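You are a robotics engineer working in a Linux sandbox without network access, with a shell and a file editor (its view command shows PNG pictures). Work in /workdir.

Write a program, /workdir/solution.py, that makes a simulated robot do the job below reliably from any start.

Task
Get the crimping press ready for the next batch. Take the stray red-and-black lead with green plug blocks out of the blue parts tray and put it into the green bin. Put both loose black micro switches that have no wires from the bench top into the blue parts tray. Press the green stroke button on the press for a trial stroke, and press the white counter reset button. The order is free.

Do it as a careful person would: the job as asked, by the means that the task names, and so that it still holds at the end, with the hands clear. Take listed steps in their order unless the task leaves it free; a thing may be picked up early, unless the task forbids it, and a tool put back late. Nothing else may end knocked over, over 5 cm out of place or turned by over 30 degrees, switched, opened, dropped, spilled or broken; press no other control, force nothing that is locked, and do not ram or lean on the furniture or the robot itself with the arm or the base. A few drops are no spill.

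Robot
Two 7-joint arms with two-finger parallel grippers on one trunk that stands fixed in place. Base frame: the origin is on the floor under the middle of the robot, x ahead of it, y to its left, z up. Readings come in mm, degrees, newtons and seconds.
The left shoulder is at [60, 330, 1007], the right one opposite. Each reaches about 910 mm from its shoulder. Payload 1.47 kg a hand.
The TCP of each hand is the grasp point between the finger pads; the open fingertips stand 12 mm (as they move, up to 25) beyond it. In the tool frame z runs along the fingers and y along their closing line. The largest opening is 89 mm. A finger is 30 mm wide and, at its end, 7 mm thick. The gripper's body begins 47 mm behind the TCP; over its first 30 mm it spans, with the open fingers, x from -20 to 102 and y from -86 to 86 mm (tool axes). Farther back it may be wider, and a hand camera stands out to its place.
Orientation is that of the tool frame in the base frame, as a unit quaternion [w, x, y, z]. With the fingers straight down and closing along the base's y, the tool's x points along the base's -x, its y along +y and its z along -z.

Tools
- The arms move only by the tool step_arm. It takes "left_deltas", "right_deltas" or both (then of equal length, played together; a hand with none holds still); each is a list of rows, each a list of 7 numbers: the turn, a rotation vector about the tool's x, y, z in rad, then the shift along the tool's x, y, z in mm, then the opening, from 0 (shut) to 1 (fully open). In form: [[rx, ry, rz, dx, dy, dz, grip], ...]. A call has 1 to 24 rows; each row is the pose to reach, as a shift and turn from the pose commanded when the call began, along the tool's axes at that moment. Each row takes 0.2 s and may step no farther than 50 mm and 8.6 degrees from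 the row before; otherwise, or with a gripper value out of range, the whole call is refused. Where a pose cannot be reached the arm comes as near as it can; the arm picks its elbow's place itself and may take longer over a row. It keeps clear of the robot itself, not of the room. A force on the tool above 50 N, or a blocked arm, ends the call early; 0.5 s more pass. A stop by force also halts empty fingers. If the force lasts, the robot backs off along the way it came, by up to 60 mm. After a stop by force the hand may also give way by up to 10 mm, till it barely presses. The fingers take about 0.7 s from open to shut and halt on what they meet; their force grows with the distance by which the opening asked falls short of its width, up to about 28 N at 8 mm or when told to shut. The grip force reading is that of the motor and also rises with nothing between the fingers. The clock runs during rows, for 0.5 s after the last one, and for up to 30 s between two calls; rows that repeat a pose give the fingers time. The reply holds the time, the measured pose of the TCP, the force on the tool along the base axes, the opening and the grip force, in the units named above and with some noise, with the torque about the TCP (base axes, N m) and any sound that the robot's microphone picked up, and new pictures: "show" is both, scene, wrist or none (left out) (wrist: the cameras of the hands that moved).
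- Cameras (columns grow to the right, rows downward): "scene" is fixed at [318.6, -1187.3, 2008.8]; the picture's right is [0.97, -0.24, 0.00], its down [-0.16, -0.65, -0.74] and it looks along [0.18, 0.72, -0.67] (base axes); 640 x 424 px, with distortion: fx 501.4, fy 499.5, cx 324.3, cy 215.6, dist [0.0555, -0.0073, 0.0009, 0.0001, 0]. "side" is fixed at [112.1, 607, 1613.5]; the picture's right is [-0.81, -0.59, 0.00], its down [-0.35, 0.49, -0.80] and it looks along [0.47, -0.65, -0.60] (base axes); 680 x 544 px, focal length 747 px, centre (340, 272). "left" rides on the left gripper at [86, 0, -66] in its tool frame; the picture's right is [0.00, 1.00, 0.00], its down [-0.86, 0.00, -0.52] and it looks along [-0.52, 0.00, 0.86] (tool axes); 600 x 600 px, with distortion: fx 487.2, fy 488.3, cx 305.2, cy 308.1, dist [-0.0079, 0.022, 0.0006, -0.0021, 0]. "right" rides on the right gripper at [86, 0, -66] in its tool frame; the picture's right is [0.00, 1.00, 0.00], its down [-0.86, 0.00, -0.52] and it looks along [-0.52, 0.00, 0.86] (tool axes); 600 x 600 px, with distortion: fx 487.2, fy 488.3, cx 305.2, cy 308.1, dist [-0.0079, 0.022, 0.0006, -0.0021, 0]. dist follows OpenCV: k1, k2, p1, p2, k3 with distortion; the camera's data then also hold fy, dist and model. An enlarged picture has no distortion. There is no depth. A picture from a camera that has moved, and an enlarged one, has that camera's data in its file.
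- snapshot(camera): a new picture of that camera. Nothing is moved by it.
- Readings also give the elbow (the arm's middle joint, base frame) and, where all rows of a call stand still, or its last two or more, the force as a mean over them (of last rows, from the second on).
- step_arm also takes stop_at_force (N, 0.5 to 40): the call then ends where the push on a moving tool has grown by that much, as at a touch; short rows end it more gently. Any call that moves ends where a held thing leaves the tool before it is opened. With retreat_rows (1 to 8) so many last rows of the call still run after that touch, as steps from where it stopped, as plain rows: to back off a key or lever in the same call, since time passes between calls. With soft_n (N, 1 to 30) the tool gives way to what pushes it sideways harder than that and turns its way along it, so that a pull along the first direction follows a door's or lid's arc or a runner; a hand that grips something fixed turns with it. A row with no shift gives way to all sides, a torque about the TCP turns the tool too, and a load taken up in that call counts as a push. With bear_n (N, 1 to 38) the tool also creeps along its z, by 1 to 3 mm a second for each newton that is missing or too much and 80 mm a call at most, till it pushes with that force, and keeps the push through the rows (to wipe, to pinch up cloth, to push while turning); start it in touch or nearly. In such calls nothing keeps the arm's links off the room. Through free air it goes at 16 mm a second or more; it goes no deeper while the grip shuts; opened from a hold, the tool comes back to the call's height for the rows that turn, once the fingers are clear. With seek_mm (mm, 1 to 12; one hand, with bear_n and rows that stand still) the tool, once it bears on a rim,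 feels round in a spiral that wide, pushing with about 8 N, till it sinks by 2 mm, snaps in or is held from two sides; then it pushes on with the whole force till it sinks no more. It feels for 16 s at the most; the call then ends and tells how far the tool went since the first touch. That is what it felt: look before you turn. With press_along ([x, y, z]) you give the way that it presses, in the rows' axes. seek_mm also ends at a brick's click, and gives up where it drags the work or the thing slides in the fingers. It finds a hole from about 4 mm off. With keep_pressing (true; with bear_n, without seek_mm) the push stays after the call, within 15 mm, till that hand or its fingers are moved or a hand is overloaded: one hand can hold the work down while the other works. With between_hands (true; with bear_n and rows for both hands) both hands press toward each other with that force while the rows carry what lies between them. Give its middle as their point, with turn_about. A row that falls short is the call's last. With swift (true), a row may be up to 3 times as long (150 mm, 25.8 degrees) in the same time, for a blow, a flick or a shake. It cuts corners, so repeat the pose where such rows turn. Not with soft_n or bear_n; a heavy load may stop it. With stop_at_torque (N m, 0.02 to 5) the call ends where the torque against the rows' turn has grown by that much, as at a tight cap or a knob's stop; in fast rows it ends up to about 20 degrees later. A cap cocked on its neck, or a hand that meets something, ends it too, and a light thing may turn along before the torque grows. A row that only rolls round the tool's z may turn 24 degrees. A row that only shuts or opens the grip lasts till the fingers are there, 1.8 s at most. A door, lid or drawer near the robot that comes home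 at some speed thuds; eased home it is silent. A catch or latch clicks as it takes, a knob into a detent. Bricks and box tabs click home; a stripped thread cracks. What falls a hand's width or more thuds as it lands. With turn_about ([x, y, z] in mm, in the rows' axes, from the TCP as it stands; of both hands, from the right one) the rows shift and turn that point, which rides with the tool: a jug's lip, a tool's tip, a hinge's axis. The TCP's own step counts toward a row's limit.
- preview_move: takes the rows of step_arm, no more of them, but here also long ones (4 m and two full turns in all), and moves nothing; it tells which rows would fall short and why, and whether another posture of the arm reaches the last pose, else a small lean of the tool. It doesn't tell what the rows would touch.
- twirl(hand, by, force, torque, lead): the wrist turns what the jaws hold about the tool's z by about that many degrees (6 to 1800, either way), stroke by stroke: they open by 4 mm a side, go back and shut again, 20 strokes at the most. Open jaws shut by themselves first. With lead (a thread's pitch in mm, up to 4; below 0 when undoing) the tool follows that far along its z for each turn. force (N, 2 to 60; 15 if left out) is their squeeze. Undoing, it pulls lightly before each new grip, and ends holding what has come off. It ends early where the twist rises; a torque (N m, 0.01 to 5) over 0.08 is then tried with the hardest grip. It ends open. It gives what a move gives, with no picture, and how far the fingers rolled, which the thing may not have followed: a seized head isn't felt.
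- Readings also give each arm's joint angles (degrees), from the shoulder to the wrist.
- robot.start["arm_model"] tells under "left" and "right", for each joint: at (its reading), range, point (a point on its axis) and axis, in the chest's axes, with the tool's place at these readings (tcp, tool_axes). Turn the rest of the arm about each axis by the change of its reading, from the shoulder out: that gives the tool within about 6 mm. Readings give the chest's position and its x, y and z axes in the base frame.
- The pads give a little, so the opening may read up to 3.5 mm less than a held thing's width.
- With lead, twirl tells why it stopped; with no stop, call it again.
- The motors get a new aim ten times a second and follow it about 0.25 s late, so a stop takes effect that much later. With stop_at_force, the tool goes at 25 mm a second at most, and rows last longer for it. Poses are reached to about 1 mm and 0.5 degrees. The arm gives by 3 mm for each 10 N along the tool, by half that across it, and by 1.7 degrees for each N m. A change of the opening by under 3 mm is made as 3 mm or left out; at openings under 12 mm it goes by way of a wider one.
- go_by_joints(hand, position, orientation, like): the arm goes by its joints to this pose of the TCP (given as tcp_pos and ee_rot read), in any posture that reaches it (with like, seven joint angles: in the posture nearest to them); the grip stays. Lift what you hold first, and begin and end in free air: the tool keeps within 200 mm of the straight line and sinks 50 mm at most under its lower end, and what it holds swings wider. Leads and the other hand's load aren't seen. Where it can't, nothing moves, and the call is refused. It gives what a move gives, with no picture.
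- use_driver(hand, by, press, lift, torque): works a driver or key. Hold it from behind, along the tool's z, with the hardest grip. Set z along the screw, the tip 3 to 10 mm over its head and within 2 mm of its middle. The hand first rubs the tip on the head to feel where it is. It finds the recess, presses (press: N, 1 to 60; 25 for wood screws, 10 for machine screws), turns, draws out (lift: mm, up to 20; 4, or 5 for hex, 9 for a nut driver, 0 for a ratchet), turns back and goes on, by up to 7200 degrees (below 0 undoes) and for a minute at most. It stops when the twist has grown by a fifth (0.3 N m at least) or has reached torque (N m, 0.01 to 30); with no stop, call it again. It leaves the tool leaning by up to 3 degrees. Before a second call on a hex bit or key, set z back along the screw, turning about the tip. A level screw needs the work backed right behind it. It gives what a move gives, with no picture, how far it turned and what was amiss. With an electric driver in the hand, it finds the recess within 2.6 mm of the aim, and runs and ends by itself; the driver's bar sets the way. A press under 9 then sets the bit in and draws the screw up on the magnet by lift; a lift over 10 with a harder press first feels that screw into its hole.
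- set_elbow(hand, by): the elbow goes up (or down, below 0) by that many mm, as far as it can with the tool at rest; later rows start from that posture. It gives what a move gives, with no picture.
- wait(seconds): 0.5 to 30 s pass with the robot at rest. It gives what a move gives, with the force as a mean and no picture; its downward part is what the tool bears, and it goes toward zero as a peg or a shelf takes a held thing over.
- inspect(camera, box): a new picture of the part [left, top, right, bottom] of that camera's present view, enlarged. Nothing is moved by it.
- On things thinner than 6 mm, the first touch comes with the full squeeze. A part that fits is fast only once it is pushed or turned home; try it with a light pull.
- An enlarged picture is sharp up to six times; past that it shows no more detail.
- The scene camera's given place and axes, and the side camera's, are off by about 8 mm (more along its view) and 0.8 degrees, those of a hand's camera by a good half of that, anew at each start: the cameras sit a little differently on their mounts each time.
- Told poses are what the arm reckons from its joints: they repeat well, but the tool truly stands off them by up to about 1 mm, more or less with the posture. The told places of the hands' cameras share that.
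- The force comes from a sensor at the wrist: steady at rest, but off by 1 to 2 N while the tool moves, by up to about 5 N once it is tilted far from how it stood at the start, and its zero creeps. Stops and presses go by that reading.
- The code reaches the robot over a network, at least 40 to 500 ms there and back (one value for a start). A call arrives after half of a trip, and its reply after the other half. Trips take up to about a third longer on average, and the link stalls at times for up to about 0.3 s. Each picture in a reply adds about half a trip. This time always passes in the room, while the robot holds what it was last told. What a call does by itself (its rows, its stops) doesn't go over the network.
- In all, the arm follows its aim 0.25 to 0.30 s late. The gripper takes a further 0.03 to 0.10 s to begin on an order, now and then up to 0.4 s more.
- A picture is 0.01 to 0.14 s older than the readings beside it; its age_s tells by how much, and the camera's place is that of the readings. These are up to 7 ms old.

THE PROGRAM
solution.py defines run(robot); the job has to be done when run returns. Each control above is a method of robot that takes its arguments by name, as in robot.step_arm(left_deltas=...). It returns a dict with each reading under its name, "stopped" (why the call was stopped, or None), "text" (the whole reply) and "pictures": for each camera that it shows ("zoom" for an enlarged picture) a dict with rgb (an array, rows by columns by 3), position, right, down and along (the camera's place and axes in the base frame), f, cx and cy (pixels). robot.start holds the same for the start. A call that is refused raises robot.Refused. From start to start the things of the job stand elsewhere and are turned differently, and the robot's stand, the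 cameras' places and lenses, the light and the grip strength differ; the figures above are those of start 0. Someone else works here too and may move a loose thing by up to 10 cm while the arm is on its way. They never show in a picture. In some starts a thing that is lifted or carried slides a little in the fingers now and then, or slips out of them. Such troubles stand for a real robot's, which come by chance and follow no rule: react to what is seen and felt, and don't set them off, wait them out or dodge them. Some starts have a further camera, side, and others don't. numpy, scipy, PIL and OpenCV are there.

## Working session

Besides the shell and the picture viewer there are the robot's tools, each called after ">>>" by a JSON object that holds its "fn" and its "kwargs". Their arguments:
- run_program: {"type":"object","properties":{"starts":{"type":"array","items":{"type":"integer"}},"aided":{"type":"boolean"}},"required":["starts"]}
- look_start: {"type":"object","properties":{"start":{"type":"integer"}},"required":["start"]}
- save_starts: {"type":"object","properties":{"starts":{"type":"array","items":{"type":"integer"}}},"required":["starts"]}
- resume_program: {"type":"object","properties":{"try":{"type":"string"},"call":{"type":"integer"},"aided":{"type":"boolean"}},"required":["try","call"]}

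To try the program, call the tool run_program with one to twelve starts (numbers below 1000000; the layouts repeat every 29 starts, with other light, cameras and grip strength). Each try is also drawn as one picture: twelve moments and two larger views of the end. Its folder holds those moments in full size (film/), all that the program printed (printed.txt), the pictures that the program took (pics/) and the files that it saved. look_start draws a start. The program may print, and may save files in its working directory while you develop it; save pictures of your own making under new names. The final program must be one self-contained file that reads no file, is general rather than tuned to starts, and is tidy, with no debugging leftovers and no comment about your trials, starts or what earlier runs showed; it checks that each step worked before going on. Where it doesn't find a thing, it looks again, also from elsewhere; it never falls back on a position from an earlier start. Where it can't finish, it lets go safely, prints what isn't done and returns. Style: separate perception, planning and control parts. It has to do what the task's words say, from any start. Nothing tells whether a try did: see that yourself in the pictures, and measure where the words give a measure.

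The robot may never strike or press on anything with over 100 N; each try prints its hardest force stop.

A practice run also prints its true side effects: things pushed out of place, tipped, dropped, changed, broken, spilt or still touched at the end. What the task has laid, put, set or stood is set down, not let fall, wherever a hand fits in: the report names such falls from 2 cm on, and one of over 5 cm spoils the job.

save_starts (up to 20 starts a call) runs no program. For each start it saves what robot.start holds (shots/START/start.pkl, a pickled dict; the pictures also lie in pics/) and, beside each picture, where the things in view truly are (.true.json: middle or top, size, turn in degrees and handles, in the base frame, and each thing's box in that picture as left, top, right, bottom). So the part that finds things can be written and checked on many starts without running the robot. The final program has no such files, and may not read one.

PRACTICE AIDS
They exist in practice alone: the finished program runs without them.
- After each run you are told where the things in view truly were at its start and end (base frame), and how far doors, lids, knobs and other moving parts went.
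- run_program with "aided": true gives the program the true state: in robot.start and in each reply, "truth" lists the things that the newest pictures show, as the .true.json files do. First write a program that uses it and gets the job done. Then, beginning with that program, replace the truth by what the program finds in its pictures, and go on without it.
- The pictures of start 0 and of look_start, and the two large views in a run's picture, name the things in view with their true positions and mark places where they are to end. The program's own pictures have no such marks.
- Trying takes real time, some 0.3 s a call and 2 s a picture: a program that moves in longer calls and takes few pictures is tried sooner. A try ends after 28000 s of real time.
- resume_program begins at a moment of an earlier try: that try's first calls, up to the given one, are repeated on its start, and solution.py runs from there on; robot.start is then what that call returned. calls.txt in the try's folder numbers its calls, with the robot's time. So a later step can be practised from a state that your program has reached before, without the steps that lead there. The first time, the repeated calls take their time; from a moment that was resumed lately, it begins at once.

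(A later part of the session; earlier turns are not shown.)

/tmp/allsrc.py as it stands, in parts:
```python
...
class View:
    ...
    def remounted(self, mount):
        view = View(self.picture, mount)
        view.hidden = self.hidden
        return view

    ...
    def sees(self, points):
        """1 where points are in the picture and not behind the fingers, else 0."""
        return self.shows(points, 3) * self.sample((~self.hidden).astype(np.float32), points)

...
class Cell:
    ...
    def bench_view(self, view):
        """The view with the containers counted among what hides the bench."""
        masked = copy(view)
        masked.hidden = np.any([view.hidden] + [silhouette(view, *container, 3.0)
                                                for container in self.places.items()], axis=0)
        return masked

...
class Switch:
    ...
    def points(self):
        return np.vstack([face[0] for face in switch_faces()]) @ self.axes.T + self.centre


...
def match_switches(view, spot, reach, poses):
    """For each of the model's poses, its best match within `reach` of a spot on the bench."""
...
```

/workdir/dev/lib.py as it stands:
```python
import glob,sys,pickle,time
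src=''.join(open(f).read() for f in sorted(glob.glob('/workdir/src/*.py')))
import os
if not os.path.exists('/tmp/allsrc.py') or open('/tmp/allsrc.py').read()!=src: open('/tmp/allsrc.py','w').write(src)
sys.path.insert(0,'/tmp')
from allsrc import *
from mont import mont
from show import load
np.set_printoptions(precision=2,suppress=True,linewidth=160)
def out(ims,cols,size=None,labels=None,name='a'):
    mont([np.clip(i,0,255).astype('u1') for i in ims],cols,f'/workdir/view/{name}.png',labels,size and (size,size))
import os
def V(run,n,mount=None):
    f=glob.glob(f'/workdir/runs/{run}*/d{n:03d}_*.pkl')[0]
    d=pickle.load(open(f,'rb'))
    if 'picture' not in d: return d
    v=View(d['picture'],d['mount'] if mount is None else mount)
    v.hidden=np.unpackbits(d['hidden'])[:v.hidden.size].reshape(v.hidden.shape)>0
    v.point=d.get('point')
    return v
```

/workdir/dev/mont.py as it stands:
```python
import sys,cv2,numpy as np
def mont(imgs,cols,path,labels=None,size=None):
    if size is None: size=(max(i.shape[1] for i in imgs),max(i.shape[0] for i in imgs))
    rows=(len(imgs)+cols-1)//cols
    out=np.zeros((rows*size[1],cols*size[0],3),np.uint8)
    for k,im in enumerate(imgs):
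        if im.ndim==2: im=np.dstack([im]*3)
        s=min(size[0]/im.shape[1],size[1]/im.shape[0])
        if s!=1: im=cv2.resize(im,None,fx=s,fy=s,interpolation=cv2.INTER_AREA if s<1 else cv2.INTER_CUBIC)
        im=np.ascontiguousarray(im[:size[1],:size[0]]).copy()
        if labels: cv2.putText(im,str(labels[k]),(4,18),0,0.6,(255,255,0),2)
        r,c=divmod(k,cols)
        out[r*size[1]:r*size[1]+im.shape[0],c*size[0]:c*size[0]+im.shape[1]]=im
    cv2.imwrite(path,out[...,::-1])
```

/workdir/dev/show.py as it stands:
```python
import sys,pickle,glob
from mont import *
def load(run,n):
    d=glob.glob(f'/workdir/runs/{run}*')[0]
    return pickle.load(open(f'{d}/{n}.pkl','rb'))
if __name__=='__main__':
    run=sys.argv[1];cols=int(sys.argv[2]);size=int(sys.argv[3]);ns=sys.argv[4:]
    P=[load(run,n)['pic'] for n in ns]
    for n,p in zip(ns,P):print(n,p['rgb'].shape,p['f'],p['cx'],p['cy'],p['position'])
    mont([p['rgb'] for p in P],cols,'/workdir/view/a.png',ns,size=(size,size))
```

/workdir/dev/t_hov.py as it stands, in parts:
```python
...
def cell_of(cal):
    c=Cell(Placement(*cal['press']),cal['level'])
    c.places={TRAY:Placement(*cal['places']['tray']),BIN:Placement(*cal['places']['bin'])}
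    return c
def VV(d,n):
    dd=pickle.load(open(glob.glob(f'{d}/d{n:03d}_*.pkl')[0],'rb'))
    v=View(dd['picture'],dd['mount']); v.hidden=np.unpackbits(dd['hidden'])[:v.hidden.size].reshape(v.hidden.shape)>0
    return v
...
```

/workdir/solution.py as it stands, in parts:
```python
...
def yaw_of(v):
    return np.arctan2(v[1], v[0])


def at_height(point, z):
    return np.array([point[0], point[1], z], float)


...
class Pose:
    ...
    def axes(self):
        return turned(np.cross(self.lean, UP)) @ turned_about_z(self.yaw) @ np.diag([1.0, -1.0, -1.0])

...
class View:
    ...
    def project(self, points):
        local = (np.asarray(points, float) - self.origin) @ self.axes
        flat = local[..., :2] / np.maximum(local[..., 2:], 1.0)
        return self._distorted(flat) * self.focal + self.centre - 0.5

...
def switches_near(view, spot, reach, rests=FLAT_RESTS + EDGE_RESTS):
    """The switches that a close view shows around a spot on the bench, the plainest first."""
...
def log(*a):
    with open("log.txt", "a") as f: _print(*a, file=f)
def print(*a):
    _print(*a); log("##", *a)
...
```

>>> {"fn": "run_program", "kwargs": {"starts": [1,8,21,27,5,22], "aided": true}}

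```text
start 1: the program ran to its end; ended at 940 s after 400 calls; force stops 0; side effects: none; picture: runs/025_start1/film.png
truly, at the start (base frame, mm): ferrite of the front lead middle [723.0, -20.0, 822.0], turned -70.0 degrees; parts bin middle [528.0, -431.0, 812.0], turned -10.0 degrees; spare micro switch middle [528.0, -50.0, 753.0], turned 50.0 degrees; parts tray middle [754.0, 11.0, 790.0], turned -79.0 degrees; spare micro switch middle [529.0, -223.0, 753.0], turned -105.0 degrees; stroke button middle [610.0, 248.0, 1128.0], slid to -0.0 (shut 0.0, open 4.0); counter reset button middle [610.0, 298.0, 1128.0], slid to -0.0 (shut 0.0, open 4.0); press power switch middle [606.0, 349.0, 1128.0], turned to 90.0 degrees (shut 0.0, open 90.0); terminal reel middle [569.0, 350.0, 1500.0], turned to 0.0 degrees (shut -190.0, open 360.0); press ram middle [619.0, 287.0, 944.0], slid to 0.0 (shut 0.0, open 30.0)
truly, at the end (base frame, mm): ferrite of the front lead middle [723.0, -20.0, 822.0], turned -70.0 degrees; parts bin middle [528.0, -431.0, 812.0], turned -10.0 degrees; spare micro switch middle [704.0, -57.0, 818.0], turned 50.0 degrees; parts tray middle [754.0, 11.0, 790.0], turned -79.0 degrees; spare micro switch middle [719.0, -110.0, 818.0], turned 108.0 degrees; stroke button middle [610.0, 248.0, 1128.0], slid to -0.0 (shut 0.0, open 4.0); counter reset button middle [610.0, 298.0, 1128.0], slid to -0.0 (shut 0.0, open 4.0); press power switch middle [606.0, 349.0, 1128.0], turned to 90.0 degrees (shut 0.0, open 90.0); terminal reel middle [569.0, 350.0, 1500.0], turned to 0.0 degrees (shut -190.0, open 360.0); press ram middle [619.0, 287.0, 944.0], slid to 0.0 (shut 0.0, open 30.0)
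truly, parts that move: stroke button slides from 0 (shut) to 4 (open) mm: -0 at the start, -0 to -0 on the way, -0 at the end; counter reset button slides from 0 (shut) to 4 (open) mm: -0 at the start, -0 to -0 on the way, -0 at the end; press power switch turns from 0 (shut) to 90 (open) degrees: 90 at the start, 90 to 90 on the way, 90 at the end; terminal reel turns from -190 (shut) to 360 (open) degrees: 0 at the start, 0 to 0 on the way, 0 at the end; press ram slides from 0 (shut) to 30 (open) mm: 0 at the start, 0 to 0 on the way, 0 at the end; sixteenth switch lever turns from 0 (shut) to 16 (open) degrees: -0 at the start, -0 to -0 on the way, -0 at the end; ninth switch lever turns from 0 (shut) to 16 (open) degrees: -0 at the start, -0 to -0 on the way, -0 at the end; seventh switch lever turns from 0 (shut) to 16 (open) degrees: -0 at the start, -0 to -0 on the way, -0 at the end
FOUND [ 527.8 -225.5  757. ] y-106 up[0. 0. 1.] s0.78 w0.01 TRUE ([529.0, -223.0, 753.0], 0)
DROP 1 [ 596.3 -228.7   85.6]
switch: it slipped out of the fingers
FOUND [ 594.8 -227.5  757. ] y124 up[0. 0. 1.] s0.74 w0.10 TRUE ([597.0, -227.0, 753.0], 0)
DROP 2 [ 538.5 -230.6  108.2]
switch: it slipped out of the fingers
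EMPTY None TRUE ([535.0, -225.0, 753.0], 0)
switch: no loose switch was found
FOUND [ 533.  -228.1  757. ] y-120 up[0. 0. 1.] s0.74 w0.01 TRUE ([535.0, -225.0, 753.0], 0)
DROP 3 [ 577.4 -210.7   96.7]
switch: it slipped out of the fingers
FOUND [ 573.4 -218.9  757. ] y108 up[0. 0. 1.] s0.72 w0.11 TRUE ([575.0, -219.0, 753.0], 0)
EXTRA SEARCH 0 None

start 8: the program ran to its end; ended at 769 s after 338 calls; force stops 0; side effects: spare switch was dropped, not set down; spare micro switch was let fall 8 cm into its place; picture: runs/025_start8/film.png
truly, at the start (base frame, mm): ferrite of the front lead middle [669.0, -19.0, 822.0], turned -73.0 degrees; parts bin middle [452.0, -551.0, 812.0], turned -59.0 degrees; spare micro switch middle [425.0, -103.0, 753.0], turned -26.0 degrees; parts tray middle [705.0, 11.0, 790.0], turned -78.0 degrees; spare micro switch middle [431.0, 3.0, 760.0], turned -114.0 degrees; stroke button middle [560.0, 248.0, 1128.0], slid to -0.0 (shut 0.0, open 4.0); counter reset button middle [560.0, 298.0, 1128.0], slid to -0.0 (shut 0.0, open 4.0); press power switch middle [556.0, 349.0, 1128.0], turned to 90.0 degrees (shut 0.0, open 90.0); terminal reel middle [519.0, 350.0, 1500.0], turned to 0.0 degrees (shut -190.0, open 360.0); press ram middle [569.0, 287.0, 944.0], slid to 0.0 (shut 0.0, open 30.0)
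truly, at the end (base frame, mm): ferrite of the front lead middle [670.0, -18.0, 822.0], turned -73.0 degrees; parts bin middle [452.0, -551.0, 812.0], turned -59.0 degrees; spare micro switch middle [684.0, -50.0, 824.0], turned -34.0 degrees; parts tray middle [705.0, 11.0, 790.0], turned -78.0 degrees; spare micro switch middle [464.0, 62.0, 764.0], turned 29.0 degrees; stroke button middle [560.0, 248.0, 1128.0], slid to -0.0 (shut 0.0, open 4.0); counter reset button middle [560.0, 298.0, 1128.0], slid to -0.0 (shut 0.0, open 4.0); press power switch middle [556.0, 349.0, 1128.0], turned to 90.0 degrees (shut 0.0, open 90.0); terminal reel middle [519.0, 350.0, 1500.0], turned to 0.0 degrees (shut -190.0, open 360.0); press ram middle [569.0, 287.0, 944.0], slid to 0.0 (shut 0.0, open 30.0); check sheet middle [646.0, 465.0, 951.0], turned -92.0 degrees
truly, parts that move: stroke button slides from 0 (shut) to 4 (open) mm: -0 at the start, -0 to -0 on the way, -0 at the end; counter reset button slides from 0 (shut) to 4 (open) mm: -0 at the start, -0 to -0 on the way, -0 at the end; press power switch turns from 0 (shut) to 90 (open) degrees: 90 at the start, 90 to 90 on the way, 90 at the end; terminal reel turns from -190 (shut) to 360 (open) degrees: 0 at the start, 0 to 0 on the way, 0 at the end; press ram slides from 0 (shut) to 30 (open) mm: 0 at the start, 0 to 0 on the way, 0 at the end; ninth switch lever turns from 0 (shut) to 16 (open) degrees: -0 at the start, -0 to -0 on the way, -0 at the end; seventh switch lever turns from 0 (shut) to 16 (open) degrees: -0 at the start, -0 to -0 on the way, -0 at the end; fourteenth switch lever turns from 0 (shut) to 16 (open) degrees: -0 at the start, -0 to -0 on the way, -0 at the end
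FOUND [430.5   1.6 765.4] y-114 up[ 0. -1.  0.] s0.58 w0.05 TRUE ([431.0, 3.0, 760.0], 90)
DROP 1 [467.2  40.9 108.9]
switch: it slipped out of the fingers
EMPTY None TRUE ([464.0, 62.0, 764.0], 177)
switch: no loose switch was found
EMPTY None TRUE ([464.0, 62.0, 764.0], 177)
Not done _Done()

start 21: the program ran to its end; ended at 1159 s after 483 calls; force stops 0; side effects: none; picture: runs/025_start21/film.png
truly, at the start (base frame, mm): ferrite of the front lead middle [720.0, -20.0, 822.0], turned -71.0 degrees; parts bin middle [536.0, -588.0, 812.0], turned -126.0 degrees; spare micro switch middle [675.0, -261.0, 753.0], turned 100.0 degrees; parts tray middle [755.0, 11.0, 790.0], turned -78.0 degrees; spare micro switch middle [425.0, -76.0, 753.0], turned -15.0 degrees; stroke button middle [610.0, 248.0, 1128.0], slid to -0.0 (shut 0.0, open 4.0); counter reset button middle [610.0, 298.0, 1128.0], slid to -0.0 (shut 0.0, open 4.0); press power switch middle [606.0, 349.0, 1128.0], turned to 90.0 degrees (shut 0.0, open 90.0); terminal reel middle [569.0, 350.0, 1500.0], turned to 0.0 degrees (shut -190.0, open 360.0); press ram middle [619.0, 287.0, 944.0], slid to 0.0 (shut 0.0, open 30.0)
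truly, at the end (base frame, mm): ferrite of the front lead middle [720.0, -19.0, 822.0], turned -71.0 degrees; parts bin middle [536.0, -588.0, 812.0], turned -126.0 degrees; spare micro switch middle [742.0, -78.0, 818.0], turned 100.0 degrees; parts tray middle [755.0, 11.0, 790.0], turned -78.0 degrees; spare micro switch middle [742.0, -31.0, 823.0], turned -66.0 degrees; stroke button middle [610.0, 248.0, 1128.0], slid to -0.0 (shut 0.0, open 4.0); counter reset button middle [610.0, 298.0, 1128.0], slid to -0.0 (shut 0.0, open 4.0); press power switch middle [606.0, 349.0, 1128.0], turned to 90.0 degrees (shut 0.0, open 90.0); terminal reel middle [569.0, 350.0, 1500.0], turned to 0.0 degrees (shut -190.0, open 360.0); press ram middle [619.0, 287.0, 944.0], slid to 0.0 (shut 0.0, open 30.0)
truly, parts that move: stroke button slides from 0 (shut) to 4 (open) mm: -0 at the start, -0 to -0 on the way, -0 at the end; counter reset button slides from 0 (shut) to 4 (open) mm: -0 at the start, -0 to -0 on the way, -0 at the end; press power switch turns from 0 (shut) to 90 (open) degrees: 90 at the start, 90 to 90 on the way, 90 at the end; terminal reel turns from -190 (shut) to 360 (open) degrees: 0 at the start, 0 to 0 on the way, 0 at the end; press ram slides from 0 (shut) to 30 (open) mm: 0 at the start, 0 to 0 on the way, 0 at the end; sixteenth switch lever turns from 0 (shut) to 16 (open) degrees: -0 at the start, -0 to -0 on the way, -0 at the end; ninth switch lever turns from 0 (shut) to 16 (open) degrees: -0 at the start, -0 to -0 on the way, -0 at the end; seventh switch lever turns from 0 (shut) to 16 (open) degrees: -0 at the start, -0 to -0 on the way, -0 at the end
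FOUND [425.3 -76.1 757.5] y-16 up[0. 0. 1.] s0.74 w0.01 TRUE ([425.0, -76.0, 753.0], 0)
DROP 1 [531.5 -21.9  87.8]
switch: it slipped out of the fingers
FOUND [543.3 -38.9 757.6] y20 up[ 0.  0. -1.] s0.75 w0.01 TRUE ([542.0, -40.0, 753.0], 180)
DROP 2 [562.7 -34.1  89.2]
switch: it slipped out of the fingers
FOUND [559.1 -31.9 757.6] y22 up[ 0.  0. -1.] s0.73 w0.00 TRUE ([558.0, -33.0, 753.0], 180)
DROP 3 [520.3 -75.   99.9]
switch: it slipped out of the fingers
EMPTY None TRUE ([526.0, -89.0, 757.0], 159)
switch: no loose switch was found
FOUND [527.3 -89.9 759.9] y-22 up[ 0.  0. -1.] s0.67 w0.12 TRUE ([526.0, -89.0, 757.0], 159)
switch: it does not show where it was set down
EMPTY None TRUE ([526.0, -89.0, 757.0], 159)
switch: no loose switch was found
EMPTY None TRUE ([526.0, -89.0, 757.0], 159)
Not done _Done()

start 27: the program ran to its end; ended at 763 s after 291 calls; force stops 0; side effects: spare switch was dropped, not set down; spare micro switch was let fall 8 cm into its place; picture: runs/025_start27/film.png
truly, at the start (base frame, mm): ferrite of the front lead middle [732.0, -60.0, 822.0], turned -78.0 degrees; parts bin middle [539.0, -555.0, 812.0], turned 179.0 degrees; spare micro switch middle [442.0, -85.0, 753.0], turned 54.0 degrees; parts tray middle [755.0, -39.0, 790.0], turned -78.0 degrees; spare micro switch middle [452.0, -331.0, 753.0], turned -83.0 degrees; stroke button middle [610.0, 198.0, 1128.0], slid to -0.0 (shut 0.0, open 4.0); counter reset button middle [610.0, 248.0, 1128.0], slid to -0.0 (shut 0.0, open 4.0); press power switch middle [606.0, 299.0, 1128.0], turned to 90.0 degrees (shut 0.0, open 90.0); terminal reel middle [569.0, 300.0, 1500.0], turned to 0.0 degrees (shut -190.0, open 360.0); press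 ram middle [619.0, 237.0, 944.0], slid to 0.0 (shut 0.0, open 30.0)
truly, at the end (base frame, mm): ferrite of the front lead middle [732.0, -60.0, 822.0], turned -78.0 degrees; parts bin middle [539.0, -555.0, 812.0], turned 179.0 degrees; spare micro switch middle [505.0, -71.0, 755.0], turned -109.0 degrees; parts tray middle [755.0, -39.0, 790.0], turned -78.0 degrees; spare micro switch middle [713.0, -132.0, 818.0], turned -82.0 degrees; stroke button middle [610.0, 198.0, 1128.0], slid to -0.0 (shut 0.0, open 4.0); counter reset button middle [610.0, 248.0, 1128.0], slid to -0.0 (shut 0.0, open 4.0); press power switch middle [606.0, 299.0, 1128.0], turned to 90.0 degrees (shut 0.0, open 90.0); terminal reel middle [569.0, 300.0, 1500.0], turned to 0.0 degrees (shut -190.0, open 360.0)
truly, parts that move: stroke button slides from 0 (shut) to 4 (open) mm: -0 at the start, -0 to -0 on the way, -0 at the end; counter reset button slides from 0 (shut) to 4 (open) mm: -0 at the start, -0 to -0 on the way, -0 at the end; press power switch turns from 0 (shut) to 90 (open) degrees: 90 at the start, 90 to 90 on the way, 90 at the end; terminal reel turns from -190 (shut) to 360 (open) degrees: 0 at the start, 0 to 0 on the way, 0 at the end; press ram slides from 0 (shut) to 30 (open) mm: 0 at the start, 0 to 0 on the way, 0 at the end; sixteenth switch lever turns from 0 (shut) to 16 (open) degrees: -0 at the start, -0 to -0 on the way, -0 at the end; ninth switch lever turns from 0 (shut) to 16 (open) degrees: -0 at the start, -0 to -0 on the way, -0 at the end; seventh switch lever turns from 0 (shut) to 16 (open) degrees: -0 at the start, -0 to -0 on the way, -0 at the end
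FOUND [443.4 -83.6 750.8] y54 up[0. 0. 1.] s0.74 w0.00 TRUE ([442.0, -85.0, 753.0], 0)
DROP 1 [518.6 -62.5 115.6]
switch: it slipped out of the fingers
EMPTY None TRUE ([505.0, -71.0, 755.0], 8)
switch: no loose switch was found
EMPTY None TRUE ([505.0, -71.0, 755.0], 8)
Not done _Done()

start 5: the program ran to its end; ended at 1000 s after 403 calls; force stops 0; side effects: spare switch was dropped, not set down; spare micro switch was let fall 7 cm into its place; picture: runs/025_start5/film.png
truly, at the start (base frame, mm): ferrite of the front lead middle [724.0, 130.0, 822.0], turned -70.0 degrees; parts bin middle [536.0, -391.0, 812.0], turned -29.0 degrees; spare micro switch middle [450.0, 175.0, 753.0], turned 90.0 degrees; parts tray middle [754.0, 161.0, 790.0], turned -79.0 degrees; spare micro switch middle [537.0, -194.0, 753.0], turned 135.0 degrees; stroke button middle [610.0, 398.0, 1128.0], slid to -0.0 (shut 0.0, open 4.0); counter reset button middle [610.0, 448.0, 1128.0], slid to -0.0 (shut 0.0, open 4.0); press power switch middle [606.0, 499.0, 1128.0], turned to 90.0 degrees (shut 0.0, open 90.0); terminal reel middle [569.0, 500.0, 1500.0], turned to 0.0 degrees (shut -190.0, open 360.0)
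truly, at the end (base frame, mm): ferrite of the front lead middle [724.0, 130.0, 822.0], turned -70.0 degrees; parts bin middle [536.0, -391.0, 812.0], turned -29.0 degrees; spare micro switch middle [487.0, 176.0, 758.0], turned -89.0 degrees; parts tray middle [754.0, 161.0, 790.0], turned -79.0 degrees; spare micro switch middle [745.0, 41.0, 818.0], turned 138.0 degrees; stroke button middle [610.0, 398.0, 1128.0], slid to -0.0 (shut 0.0, open 4.0); counter reset button middle [610.0, 448.0, 1128.0], slid to -0.0 (shut 0.0, open 4.0); press power switch middle [606.0, 499.0, 1128.0], turned to 90.0 degrees (shut 0.0, open 90.0); terminal reel middle [569.0, 500.0, 1500.0], turned to 0.0 degrees (shut -190.0, open 360.0); press ram middle [619.0, 437.0, 944.0], slid to 0.0 (shut 0.0, open 30.0)
truly, parts that move: stroke button slides from 0 (shut) to 4 (open) mm: -0 at the start, -0 to -0 on the way, -0 at the end; counter reset button slides from 0 (shut) to 4 (open) mm: -0 at the start, -0 to -0 on the way, -0 at the end; press power switch turns from 0 (shut) to 90 (open) degrees: 90 at the start, 90 to 90 on the way, 90 at the end; terminal reel turns from -190 (shut) to 360 (open) degrees: 0 at the start, 0 to 0 on the way, 0 at the end; press ram slides from 0 (shut) to 30 (open) mm: 0 at the start, 0 to 0 on the way, 0 at the end; sixteenth switch lever turns from 0 (shut) to 16 (open) degrees: -0 at the start, -0 to -0 on the way, -0 at the end; ninth switch lever turns from 0 (shut) to 16 (open) degrees: -0 at the start, -0 to -0 on the way, -0 at the end; seventh switch lever turns from 0 (shut) to 16 (open) degrees: -0 at the start, -0 to -0 on the way, -0 at the end
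FOUND [449.1 176.7 750.1] y90 up[0. 0. 1.] s0.74 w0.03 TRUE ([450.0, 175.0, 753.0], 0)
DROP 1 [517.2 159.2  97.8]
switch: it slipped out of the fingers
FOUND [516.5 143.3 752.3] y-4 up[-0.  0.  1.] s0.66 w0.00 TRUE ([515.0, 144.0, 758.0], 19)
switch: the grasp missed
FOUND [518.5 134.3 750.1] y2 up[0. 0. 1.] s0.60 w0.02 TRUE ([517.0, 135.0, 755.0], 9)
DROP 2 [498.8 198.2 103.7]
switch: it slipped out of the fingers
EMPTY None TRUE ([487.0, 176.0, 758.0], 32)
switch: no loose switch was found
EMPTY None TRUE ([487.0, 176.0, 758.0], 32)
Not done _Done()

start 22: the program ran to its end; ended at 823 s after 310 calls; force stops 0; side effects: spare switch was dropped, not set down; spare micro switch was let fall 7 cm into its place; picture: runs/025_start22/film.png
truly, at the start (base frame, mm): ferrite of the front lead middle [725.0, -25.0, 822.0], turned -71.0 degrees; parts bin middle [545.0, -435.0, 812.0], turned -112.0 degrees; spare micro switch middle [492.0, -53.0, 753.0], turned -27.0 degrees; parts tray middle [755.0, 11.0, 790.0], turned -78.0 degrees; spare micro switch middle [428.0, -205.0, 753.0], turned 66.0 degrees; stroke button middle [610.0, 248.0, 1128.0], slid to -0.0 (shut 0.0, open 4.0); counter reset button middle [610.0, 298.0, 1128.0], slid to -0.0 (shut 0.0, open 4.0); press power switch middle [606.0, 349.0, 1128.0], turned to 90.0 degrees (shut 0.0, open 90.0); terminal reel middle [569.0, 350.0, 1500.0], turned to 0.0 degrees (shut -190.0, open 360.0); press ram middle [619.0, 287.0, 944.0], slid to 0.0 (shut 0.0, open 30.0)
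truly, at the end (base frame, mm): ferrite of the front lead middle [725.0, -25.0, 822.0], turned -71.0 degrees; parts bin middle [545.0, -435.0, 812.0], turned -112.0 degrees; spare micro switch middle [518.0, 24.0, 761.0], turned 69.0 degrees; parts tray middle [755.0, 11.0, 790.0], turned -78.0 degrees; spare micro switch middle [712.0, -84.0, 818.0], turned 66.0 degrees; stroke button middle [610.0, 248.0, 1128.0], slid to -0.0 (shut 0.0, open 4.0); counter reset button middle [610.0, 298.0, 1128.0], slid to -0.0 (shut 0.0, open 4.0); press power switch middle [606.0, 349.0, 1128.0], turned to 90.0 degrees (shut 0.0, open 90.0); terminal reel middle [569.0, 350.0, 1500.0], turned to 0.0 degrees (shut -190.0, open 360.0); press ram middle [619.0, 287.0, 944.0], slid to 0.0 (shut 0.0, open 30.0)
truly, parts that move: stroke button slides from 0 (shut) to 4 (open) mm: -0 at the start, -0 to -0 on the way, -0 at the end; counter reset button slides from 0 (shut) to 4 (open) mm: -0 at the start, -0 to -0 on the way, -0 at the end; press power switch turns from 0 (shut) to 90 (open) degrees: 90 at the start, 90 to 90 on the way, 90 at the end; terminal reel turns from -190 (shut) to 360 (open) degrees: 0 at the start, 0 to 0 on the way, 0 at the end; press ram slides from 0 (shut) to 30 (open) mm: 0 at the start, 0 to 0 on the way, 0 at the end; sixteenth switch lever turns from 0 (shut) to 16 (open) degrees: -0 at the start, -0 to -0 on the way, -0 at the end; ninth switch lever turns from 0 (shut) to 16 (open) degrees: -0 at the start, -0 to -0 on the way, -0 at the end; seventh switch lever turns from 0 (shut) to 16 (open) degrees: -0 at the start, -0 to -0 on the way, -0 at the end
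FOUND [494.2 -53.7 756.2] y-26 up[0. 0. 1.] s0.72 w0.01 TRUE ([492.0, -53.0, 753.0], 1)
DROP 1 [515.9 -86.4  97.4]
switch: it slipped out of the fingers
FOUND [508.4 -99.1 760.5] y33 up[ 0. -0.  1.] s0.65 w0.01 TRUE ([508.0, -99.0, 758.0], 24)
DROP 2 [527.3  37.  103.8]
switch: it slipped out of the fingers
EMPTY None TRUE ([518.0, 24.0, 761.0], 5)
switch: no loose switch was found
EMPTY None TRUE ([518.0, 24.0, 761.0], 5)
Not done _Done()
```

```bash
cd /workdir/dev; cat > t_lost.py <<'EOF'
from lib import *
from t_hov import VV
import re
CASES={'025_start8':[464,62,764],'025_start27':[505,-71,755],'025_start5':[487,176,758],'025_start22':[518,24,761]}
def sh(s): return f"{s.centre.round(1)} y{np.degrees(yaw_of(s.axes[:,0])):.0f} up{s.axes[2].round(1)} s{s.likeness:.2f} w{s.wiring:.2f}"
if __name__=='__main__':
  ims=[];lab=[]
  for run,P in CASES.items():
    D='/workdir/runs/'+run; P=np.array(P,float)
    level=pickle.load(open(sorted(glob.glob(D+'/d*_cal.pkl'))[0],'rb'))['level']; print(run,P,level)
    for n in [int(m) for m in re.findall(r'lostzoom (\d+)',open(D+'/log.txt').read())]:
        v=VV(D,n); r=switches_near(v,at_height(P,level),8)
        print(' ',n,[sh(s) for s in r])
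        x,y=v.project(P+[0,0,level-750]).astype(int); x,y=np.clip([x,y],150,450)
        ims.append(v.rgb[y-150:y+150,x-150:x+150]*1.4);lab.append(run[9:]+' '+str(n))
  out(ims,4,360,lab)
EOF
timeout 400 python t_lost.py
```

```text
025_start8 [464.  62. 764.] 755.1537472416235
  165 ['[467.6  60.  760.4] y29 up[ 0.2  0.1 -1. ] s0.65 w0.60']
  167 ['[464.   60.4 758.5] y28 up[ 0.  0. -1.] s0.61 w0.39']
  169 ['[462.4  61.6 758.5] y28 up[ 0.  0. -1.] s0.63 w0.27']
  171 ['[463.2  65.6 758.5] y28 up[ 0.  0. -1.] s0.58 w0.41']
025_start27 [505. -71. 755.] 747.6439334875646
  142 ['[505.4 -72.2 750.8] y-110 up[0. 0. 1.] s0.63 w0.67']
  144 ['[505.  -72.2 750.8] y-112 up[0. 0. 1.] s0.67 w0.62']
  146 ['[504.6 -72.2 750.8] y-110 up[0. 0. 1.] s0.59 w0.08', '[512.2 -63.4 757.8] y-18 up[0. 1. 0.] s0.37 w0.00']
  148 ['[505.  -72.2 750.8] y-108 up[0. 0. 1.] s0.64 w0.37']
025_start5 [487. 176. 758.] 746.9339337179929
  187 ['[486.6 172.8 754.5] y-97 up[0.3 0.3 0.9] s0.62 w0.44']
  189 []
  191 ['[485.8 174.  757.1] y-88 up[ 0. -1.  0.] s0.38 w0.53']
  193 ['[485.4 176.  750.1] y-76 up[0. 0. 1.] s0.37 w0.25']
025_start22 [518.  24. 761.] 752.9605985310583
  150 ['[519.2  22.8 758.6] y68 up[-0.1 -0.2  1. ] s0.69 w0.47']
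  152 ['[517.2  22.4 756.2] y68 up[0. 0. 1.] s0.63 w0.43']
  154 ['[515.6  24.8 756.2] y70 up[0. 0. 1.] s0.68 w0.75']
  156 ['[516.8  27.6 756.2] y70 up[0. 0. 1.] s0.66 w0.76']
```

View /workdir/view/a.png

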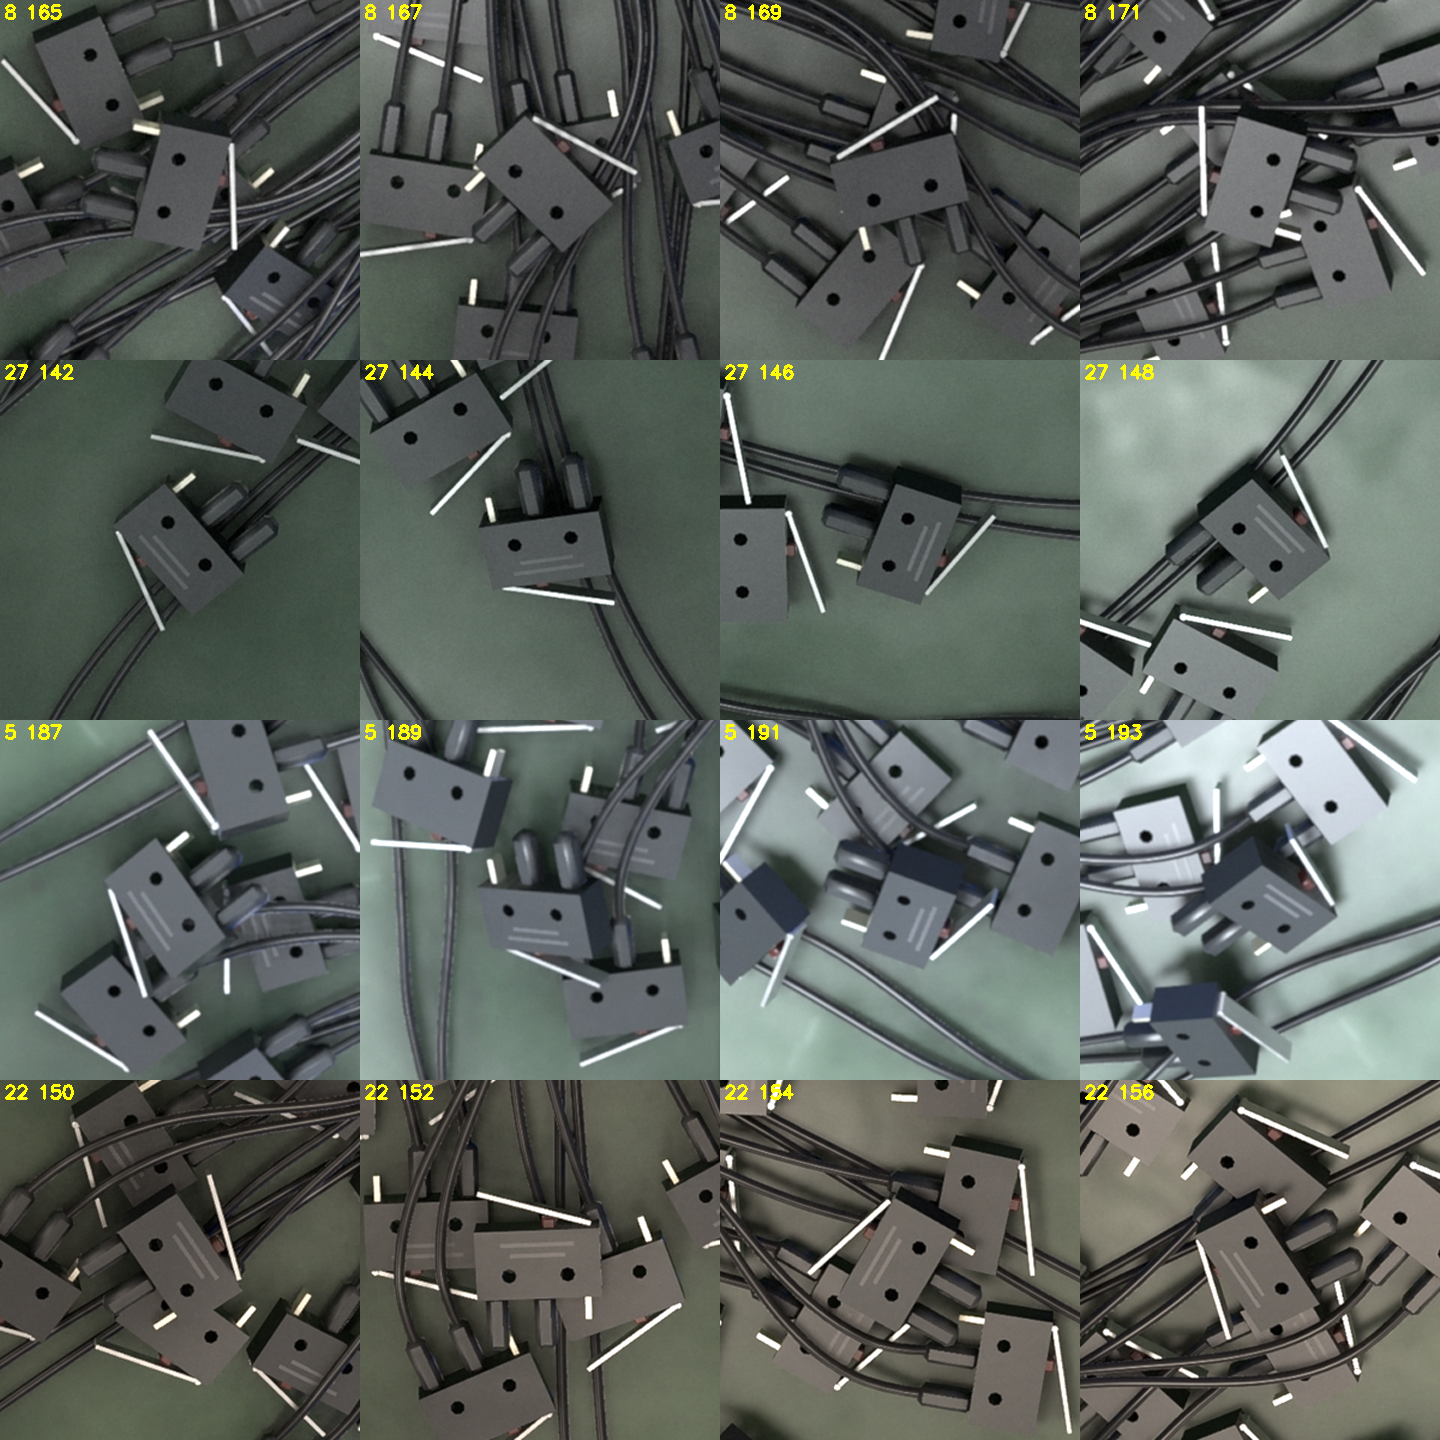

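```bash
cd /workdir/dev; awk '/DROP 2/{f=1} f&&/EMPTY/{exit} f' ../runs/025_start1/log.txt | grep -E "busy|switches_near|zoom" | head -14 | cut -c1-260; echo ......; grep -n -B22 -A2 "does not show where" ../runs/025_start21/log.txt | cut -c1-170; cat > t_wir.py <<'EOF'
import glob,re,numpy as np
rows=[]
for f in glob.glob('/workdir/runs/02[2-5]*/log.txt'):
    for l in open(f):
        if l.startswith('> switches_near'):
            for m in re.finditer(r'\[ *([\d.-]+) +([\d.-]+) +([\d.]+) *\] y(-?\d+) up\[ *(\S+) +(\S+) +(\S+?) *\] s([\d.]+) w([\d.]+)',l):
                x,y,z,yaw,a,b,c,s,w=map(float,m.groups())
                if abs(c)>.5: rows.append((f.split('/')[3],x,y,yaw,s,w))
for lo,hi in((.44,.5),(.5,.55),(.55,.6),(.6,1)):
    w=np.array([r[5] for r in rows if lo<=r[4]<hi]); print(lo,hi,len(w),np.histogram(w,np.arange(0,1.01,.1))[0])
for r in sorted(rows):
    if r[4]>=.5 and .3<=r[5]<.68: print(r)
EOF
python t_wir.py
```

```text
> busy_spots 6.0s [[ 518.  -108.3  753.8]; [463.  -72.3 753.8]; [ 537.  -221.3  753.8]; [425.  121.7 753.8]; [512.    4.7 753.8]; [529.  111.7 753.8]]27
  zoom 53 [ 518.  -108.3  753.8]
> switches_near 2.7s [[ 519.6 -111.1  757. ] y-60 up[0. 0. 1.] s0.75 w0.94]1
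  zoom 54 [463.  -72.3 753.8]
> switches_near 3.4s [[464.6 -75.1 757. ] y-86 up[0. 0. 1.] s0.66 w0.90]1
  zoom 55 [ 537.  -221.3  753.8]
> switches_near 2.6s [[ 533.8 -226.9  757. ] y-120 up[0. 0. 1.] s0.74 w0.47]1
  zoom 57 [425.  121.7 753.8]
> switches_near 3.1s [[423.  118.5 757. ] y-106 up[0. 0. 1.] s0.66 w0.90]1
  zoom 58 [512.    4.7 753.8]
> switches_near 3.6s [[499.6   3.1 757.1] y-90 up[ 0.  0. -1.] s0.68 w0.78; [524.8  12.3 757.1] y-92 up[ 0.  0. -1.] s0.62 w0.84; [518.   21.5 764. ] y92 up[ 0. -1.  0.] s0.42 w0.33; [493.2  11.9 764. ] y92 up[ 0. -1.  0.] s0.32 w0.03]4
  zoom 60 [529.  111.7 753.8]
> switches_near 2.8s []0
  zoom 61 [478.   54.7 753.8]
......
422-  r t794 n3 [529.8 -79.6 777.2] y68 l0 m0.3 [ 17  28  11 114  -8  39 -34] F [-0.4 -0.3 -0.2] w38.9 e [ 231 -266 1242]  
423-  r t796 n7 [529.8 -79.3 777.4] y68 l0 m0.4 [ 17  28  11 114  -8  39 -34] F [-0.6 -0.1  0. ] w25.6 e [ 231 -266 1242]  
424-  r t799 n8 [529.7 -79.5 791.1] y68 l0 m0.3 [ 17  26  12 114  -7  40 -35] F [-0.8 -0.3 -0.4] w25.6 e [ 225 -269 1247]  
425-  r t800 n4 [528.8 -79.7 838.4] y68 l0 m0.8 [ 16  21  12 112  -6  47 -35] F [-0.6 -0.5 -0.5] w25.6 e [ 204 -276 1262]  
426-> plan_into_tray 0.1s [729.9 -24.  847.5] y68 lean[7.3 3.3]
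427-  r t802 n2 [528.8 -79.9 889.8] y68 l0 m0.7 [ 16  17  13 109  -5  55 -36] F [-0.7 -0.8 -0.9] w25.6 e [ 185 -282 1273]  
428-  r t804 n5 [730.9 -24.5 892. ] y68 l8 m1.9 [ 20  59  10  42  -9  72 -40] F [-0.6 -0.5 -0.3] w25.6 e [ 317 -224 1115]  
429-  r t806 n1 [729.9 -23.9 889.1] y68 l8 m1.4 [ 20  58  10  45  -9  70 -40] F [-0.3 -0.8 -0.4] w25.6 e [ 315 -225 1120]  
430-  look 137
431-> is_still_there 0.2s True
432-  r t808 n1 [729.8 -23.4 891.4] y68 l8 m1.1 [ 20  58  10  43  -9  71 -40] F [ 0.1 -0.4 -0.5] w25.6 e [ 316 -225 1116]  
433-  r t809 n1 [729.8 -24.8 890.2] y68 l8 m0.9 [ 20  58  10  44  -9  71 -40] F [-0.4 -0.1 -0.5] w25.6 e [ 316 -225 1117]  
434-  r t810 n1 [729.9 -23.6 890.3] y68 l8 m0.6 [ 20  58  10  45  -9  70 -40] F [-0.5 -0.1 -0.6] w25.6 e [ 315 -225 1120]  
435-  r t812 n6 [730.2 -24.  863.2] y68 l8 m0.9 [ 20  59  10  46 -10  68 -40] F [-0.4 -0.2 -0.3] w25.6 e [ 318 -225 1112]  
436-  r t815 n24 [729.6 -23.9 855.6] y68 l8 m20.1 [ 20  59  10  48  -9  66 -40] F [-0.4 -0.4  0.5] w25.6 e [ 318 -226 1114]  STOP
437-  r t816 n3 [729.7 -23.9 855.6] y68 l8 m0.3 [ 20  59  10  48  -9  66 -40] F [-0.5 -0.3  0. ] w25.6 e [ 318 -226 1114]  
438-  r t818 n3 [729.7 -23.8 855.6] y68 l8 m0.1 [ 20  59  10  48  -9  66 -40] F [-0.4 -0.3 -0.1] w31.2 e [ 318 -226 1114]  
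439-  r t820 n5 [728.9 -24.7 865.6] y68 l8 m0.5 [ 20  58  10  48  -9  67 -40] F [-0.6  0.  -0.8] w31.2 e [ 316 -227 1118]  
440-  r t821 n2 [729.2 -23.7 889.8] y68 l8 m1.0 [ 20  58  10  45  -9  70 -40] F [-0.6 -0.4 -1.1] w31.2 e [ 315 -226 1121]  
441-  look 138
442-> appeared_at [725.9, -30.9, 835.8]
443-> has_appeared 0.0s False
444:## switch: it does not show where it was set down
445-  r t822 n2 [725.9 -25.7 915.6] y68 l8 m1.2 [ 20  56  10  44  -9  73 -40] F [-0.5 -0.4 -0.6] w31.2 e [ 311 -227 1128]  
446-  r t824 n3 [707.8 -33.7 967. ] y68 l8 m2.3 [ 20  48  11  48  -9  76 -40] F [-0.7 -0.3 -1.3] w31.2 e [ 296 -235 1162]  
0.44 0.5 53 [ 4  0  0  0  0  2  1  6 17 23]
0.5 0.55 39 [ 3  1  0  1  0  1  0  9 10 14]
0.55 0.6 31 [ 1  1  1  0  0  0  2  2 16  8]
0.6 1 392 [101   7   2   4   4   7   4  24  99 140]
('025_start1', 533.8, -226.9, -120.0, 0.74, 0.47)
('025_start21', 520.1, -109.9, -60.0, 0.65, 0.46)
('025_start22', 516.4, 23.3, 70.0, 0.64, 0.54)
('025_start22', 516.6, 23.5, 68.0, 0.71, 0.61)
('025_start22', 519.4, 22.7, 68.0, 0.7, 0.53)
('025_start22', 519.6, 22.9, 70.0, 0.69, 0.49)
('025_start22', 520.0, -111.1, -60.0, 0.62, 0.6)
('025_start27', 504.8, -72.0, -112.0, 0.62, 0.58)
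('025_start27', 504.8, -72.0, -108.0, 0.65, 0.33)
('025_start27', 505.2, -72.4, -110.0, 0.63, 0.61)
('025_start5', 497.7, 154.5, -92.0, 0.68, 0.59)
('025_start5', 497.9, 154.5, -92.0, 0.71, 0.38)
('025_start5', 517.7, 142.1, -4.0, 0.5, 0.34)
('025_start5', 561.5, 140.7, -84.0, 0.66, 0.59)
('025_start8', 387.1, 57.8, -142.0, 0.52, 0.54)
('025_start8', 462.9, 65.2, 28.0, 0.6, 0.3)
('025_start8', 463.1, 61.6, 28.0, 0.65, 0.33)
('025_start8', 463.9, 65.8, 27.0, 0.65, 0.31)
('025_start8', 467.1, 60.0, 29.0, 0.64, 0.61)
('025_start8', 467.3, 59.6, 29.0, 0.64, 0.6)
('025_start8', 469.1, 59.8, 29.0, 0.71, 0.43)
```

```bash
cd /workdir/dev; cat > t_new.py <<'EOF'
from lib import *
from t_hov import VV, cell_of
import re
def surveys(D):
    """[(cal, views)] of every survey"""
    o=[]
    for c in sorted(glob.glob(D+'/d*_cal.pkl')):
        n=int(os.path.basename(c)[1:4]); cal=pickle.load(open(c,'rb')); cell=cell_of(cal); vs=[]
        for k in range(n-7,n):
            if glob.glob(f'{D}/d{k:03d}_look_right.pkl'): vs.append(cell.bench_view(VV(D,k).remounted(cal['mount'])))
        o.append((n,cal,vs))
    return o
def plain(views,s,level):
    return [next(match_switches(v,at_height(s.centre,level),4.0,[s.axes])).likeness for v in views if v.sees(s.points[None]).mean()>0.9]
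def sh(s): return f"{s.centre.round()} up{s.axes[2].round(1)} s{s.likeness:.2f} w{s.wiring:.2f}"
if __name__=='__main__':
  for run,P in {'025_start8':[464,62,764],'025_start27':[505,-71,755],'025_start5':[487,176,758],'025_start22':[518,24,761]}.items():
    D='/workdir/runs/'+run; P=np.array(P,float); S=surveys(D); level=S[0][1]['level']; print(run,[len(s[2]) for s in S])
    for n in [int(m) for m in re.findall(r'lostzoom (\d+)',open(D+'/log.txt').read())][::2]:
        for s in switches_near(VV(D,n),at_height(P,level),30):
            if s.likeness<0.44: continue
            a,b=plain(S[0][2],s,level),plain(S[-1][2],s,level)
            print('  ',n,'**' if np.linalg.norm((s.centre-P)[:2])<7 else '  ',sh(s),np.round(a,2),np.round(b,2),f'{np.mean(b)-np.mean(a):+.2f}')
EOF
timeout 500 python t_new.py; python - <<'EOF'
import sys; sys.path.insert(0,'/workdir/dev')
from lib import *
from t_hov import VV
out([VV('/workdir/runs/025_start1',55).rgb*1.3, VV('/workdir/runs/025_start21',137).rgb*1.3, VV('/workdir/runs/025_start21',138).rgb*1.3],3,520,['1 zoom','21 before','21 after'])
EOF
```

```text
025_start8 [7, 7, 7]
   165    [444.  64. 758.] up[ 0.  0. -1.] s0.71 w0.80 [0.46 0.45 0.43] [0.48 0.25 0.4 ] -0.07
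   165 ** [468.  60. 760.] up[ 0.2  0.1 -1. ] s0.65 w0.60 [0.08 0.07 0.07] [0.69 0.17 0.24] +0.29
   165    [451.  35. 758.] up[0. 0. 1.] s0.46 w0.64 [0.31 0.29 0.36] [0.26 0.41 0.31 0.34] +0.01
   169 ** [462.  62. 758.] up[ 0.  0. -1.] s0.63 w0.27 [0.09 0.07 0.08] [0.62 0.21 0.24] +0.28
   169    [444.  64. 758.] up[ 0.  0. -1.] s0.54 w0.88 [0.47 0.46 0.43] [0.49 0.25 0.39] -0.08
   169    [451.  35. 758.] up[0. 0. 1.] s0.45 w0.49 [0.31 0.29 0.36] [0.26 0.41 0.31 0.34] +0.01
025_start27 [7, 7, 7]
   142    [501. -45. 751.] up[ 0.  0. -1.] s0.62 w0.69 [0.49 0.53 0.48 0.46] [0.53 0.56 0.47 0.54] +0.03
   142 ** [505. -72. 751.] up[0. 0. 1.] s0.63 w0.67 [0.02 0.1  0.06 0.09 0.07] [0.58 0.53 0.46 0.48] +0.45
   146    [501. -46. 751.] up[ 0.  0. -1.] s0.71 w0.91 [0.49 0.53 0.48 0.46] [0.53 0.56 0.47 0.53] +0.03
   146 ** [505. -72. 751.] up[0. 0. 1.] s0.59 w0.08 [0.02 0.1  0.06 0.1  0.08] [0.59 0.53 0.46 0.48] +0.45
025_start5 [7, 7, 7, 7, 7]
   187 ** [487. 173. 755.] up[0.3 0.3 0.9] s0.62 w0.44 [0.04 0.06 0.05] [0.35 0.4  0.17 0.23] +0.24
   187    [498. 154. 750.] up[ 0.  0. -1.] s0.49 w0.35 [0.43 0.31 0.35 0.28] [0.23 0.32 0.31 0.31] -0.05
   187    [474. 198. 755.] up[ 0.2 -0.4 -0.9] s0.60 w0.85 [0.36 0.2  0.27] [0.3  0.11 0.16] -0.09
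   191    [498. 154. 750.] up[ 0.  0. -1.] s0.62 w0.87 [0.43 0.31 0.35 0.28] [0.23 0.32 0.31 0.31] -0.05
   191    [502. 185. 750.] up[0. 0. 1.] s0.46 w0.81 [0.36 0.32 0.29] [0.18 0.27 0.12] -0.13
025_start22 [7, 7, 7, 7]
   150    [499.   3. 756.] up[ 0.  0. -1.] s0.64 w0.76 [0.55 0.58 0.52 0.52] [0.55 0.62 0.53 0.55] +0.02
   150 ** [519.  23. 759.] up[-0.1 -0.2  1. ] s0.69 w0.47 [0.04 0.08 0.05] [0.64 0.47 0.27] +0.40
   150    [502.  34. 756.] up[0. 0. 1.] s0.52 w0.78 [0.45 0.35 0.44] [0.46 0.06 0.2 ] -0.18
   154    [500.   3. 756.] up[ 0.  0. -1.] s0.73 w0.93 [0.55 0.58 0.52 0.51] [0.55 0.62 0.53 0.55] +0.02
   154 ** [516.  25. 756.] up[0. 0. 1.] s0.68 w0.75 [0.02 0.01 0.02] [0.59 0.49 0.14] +0.39
```

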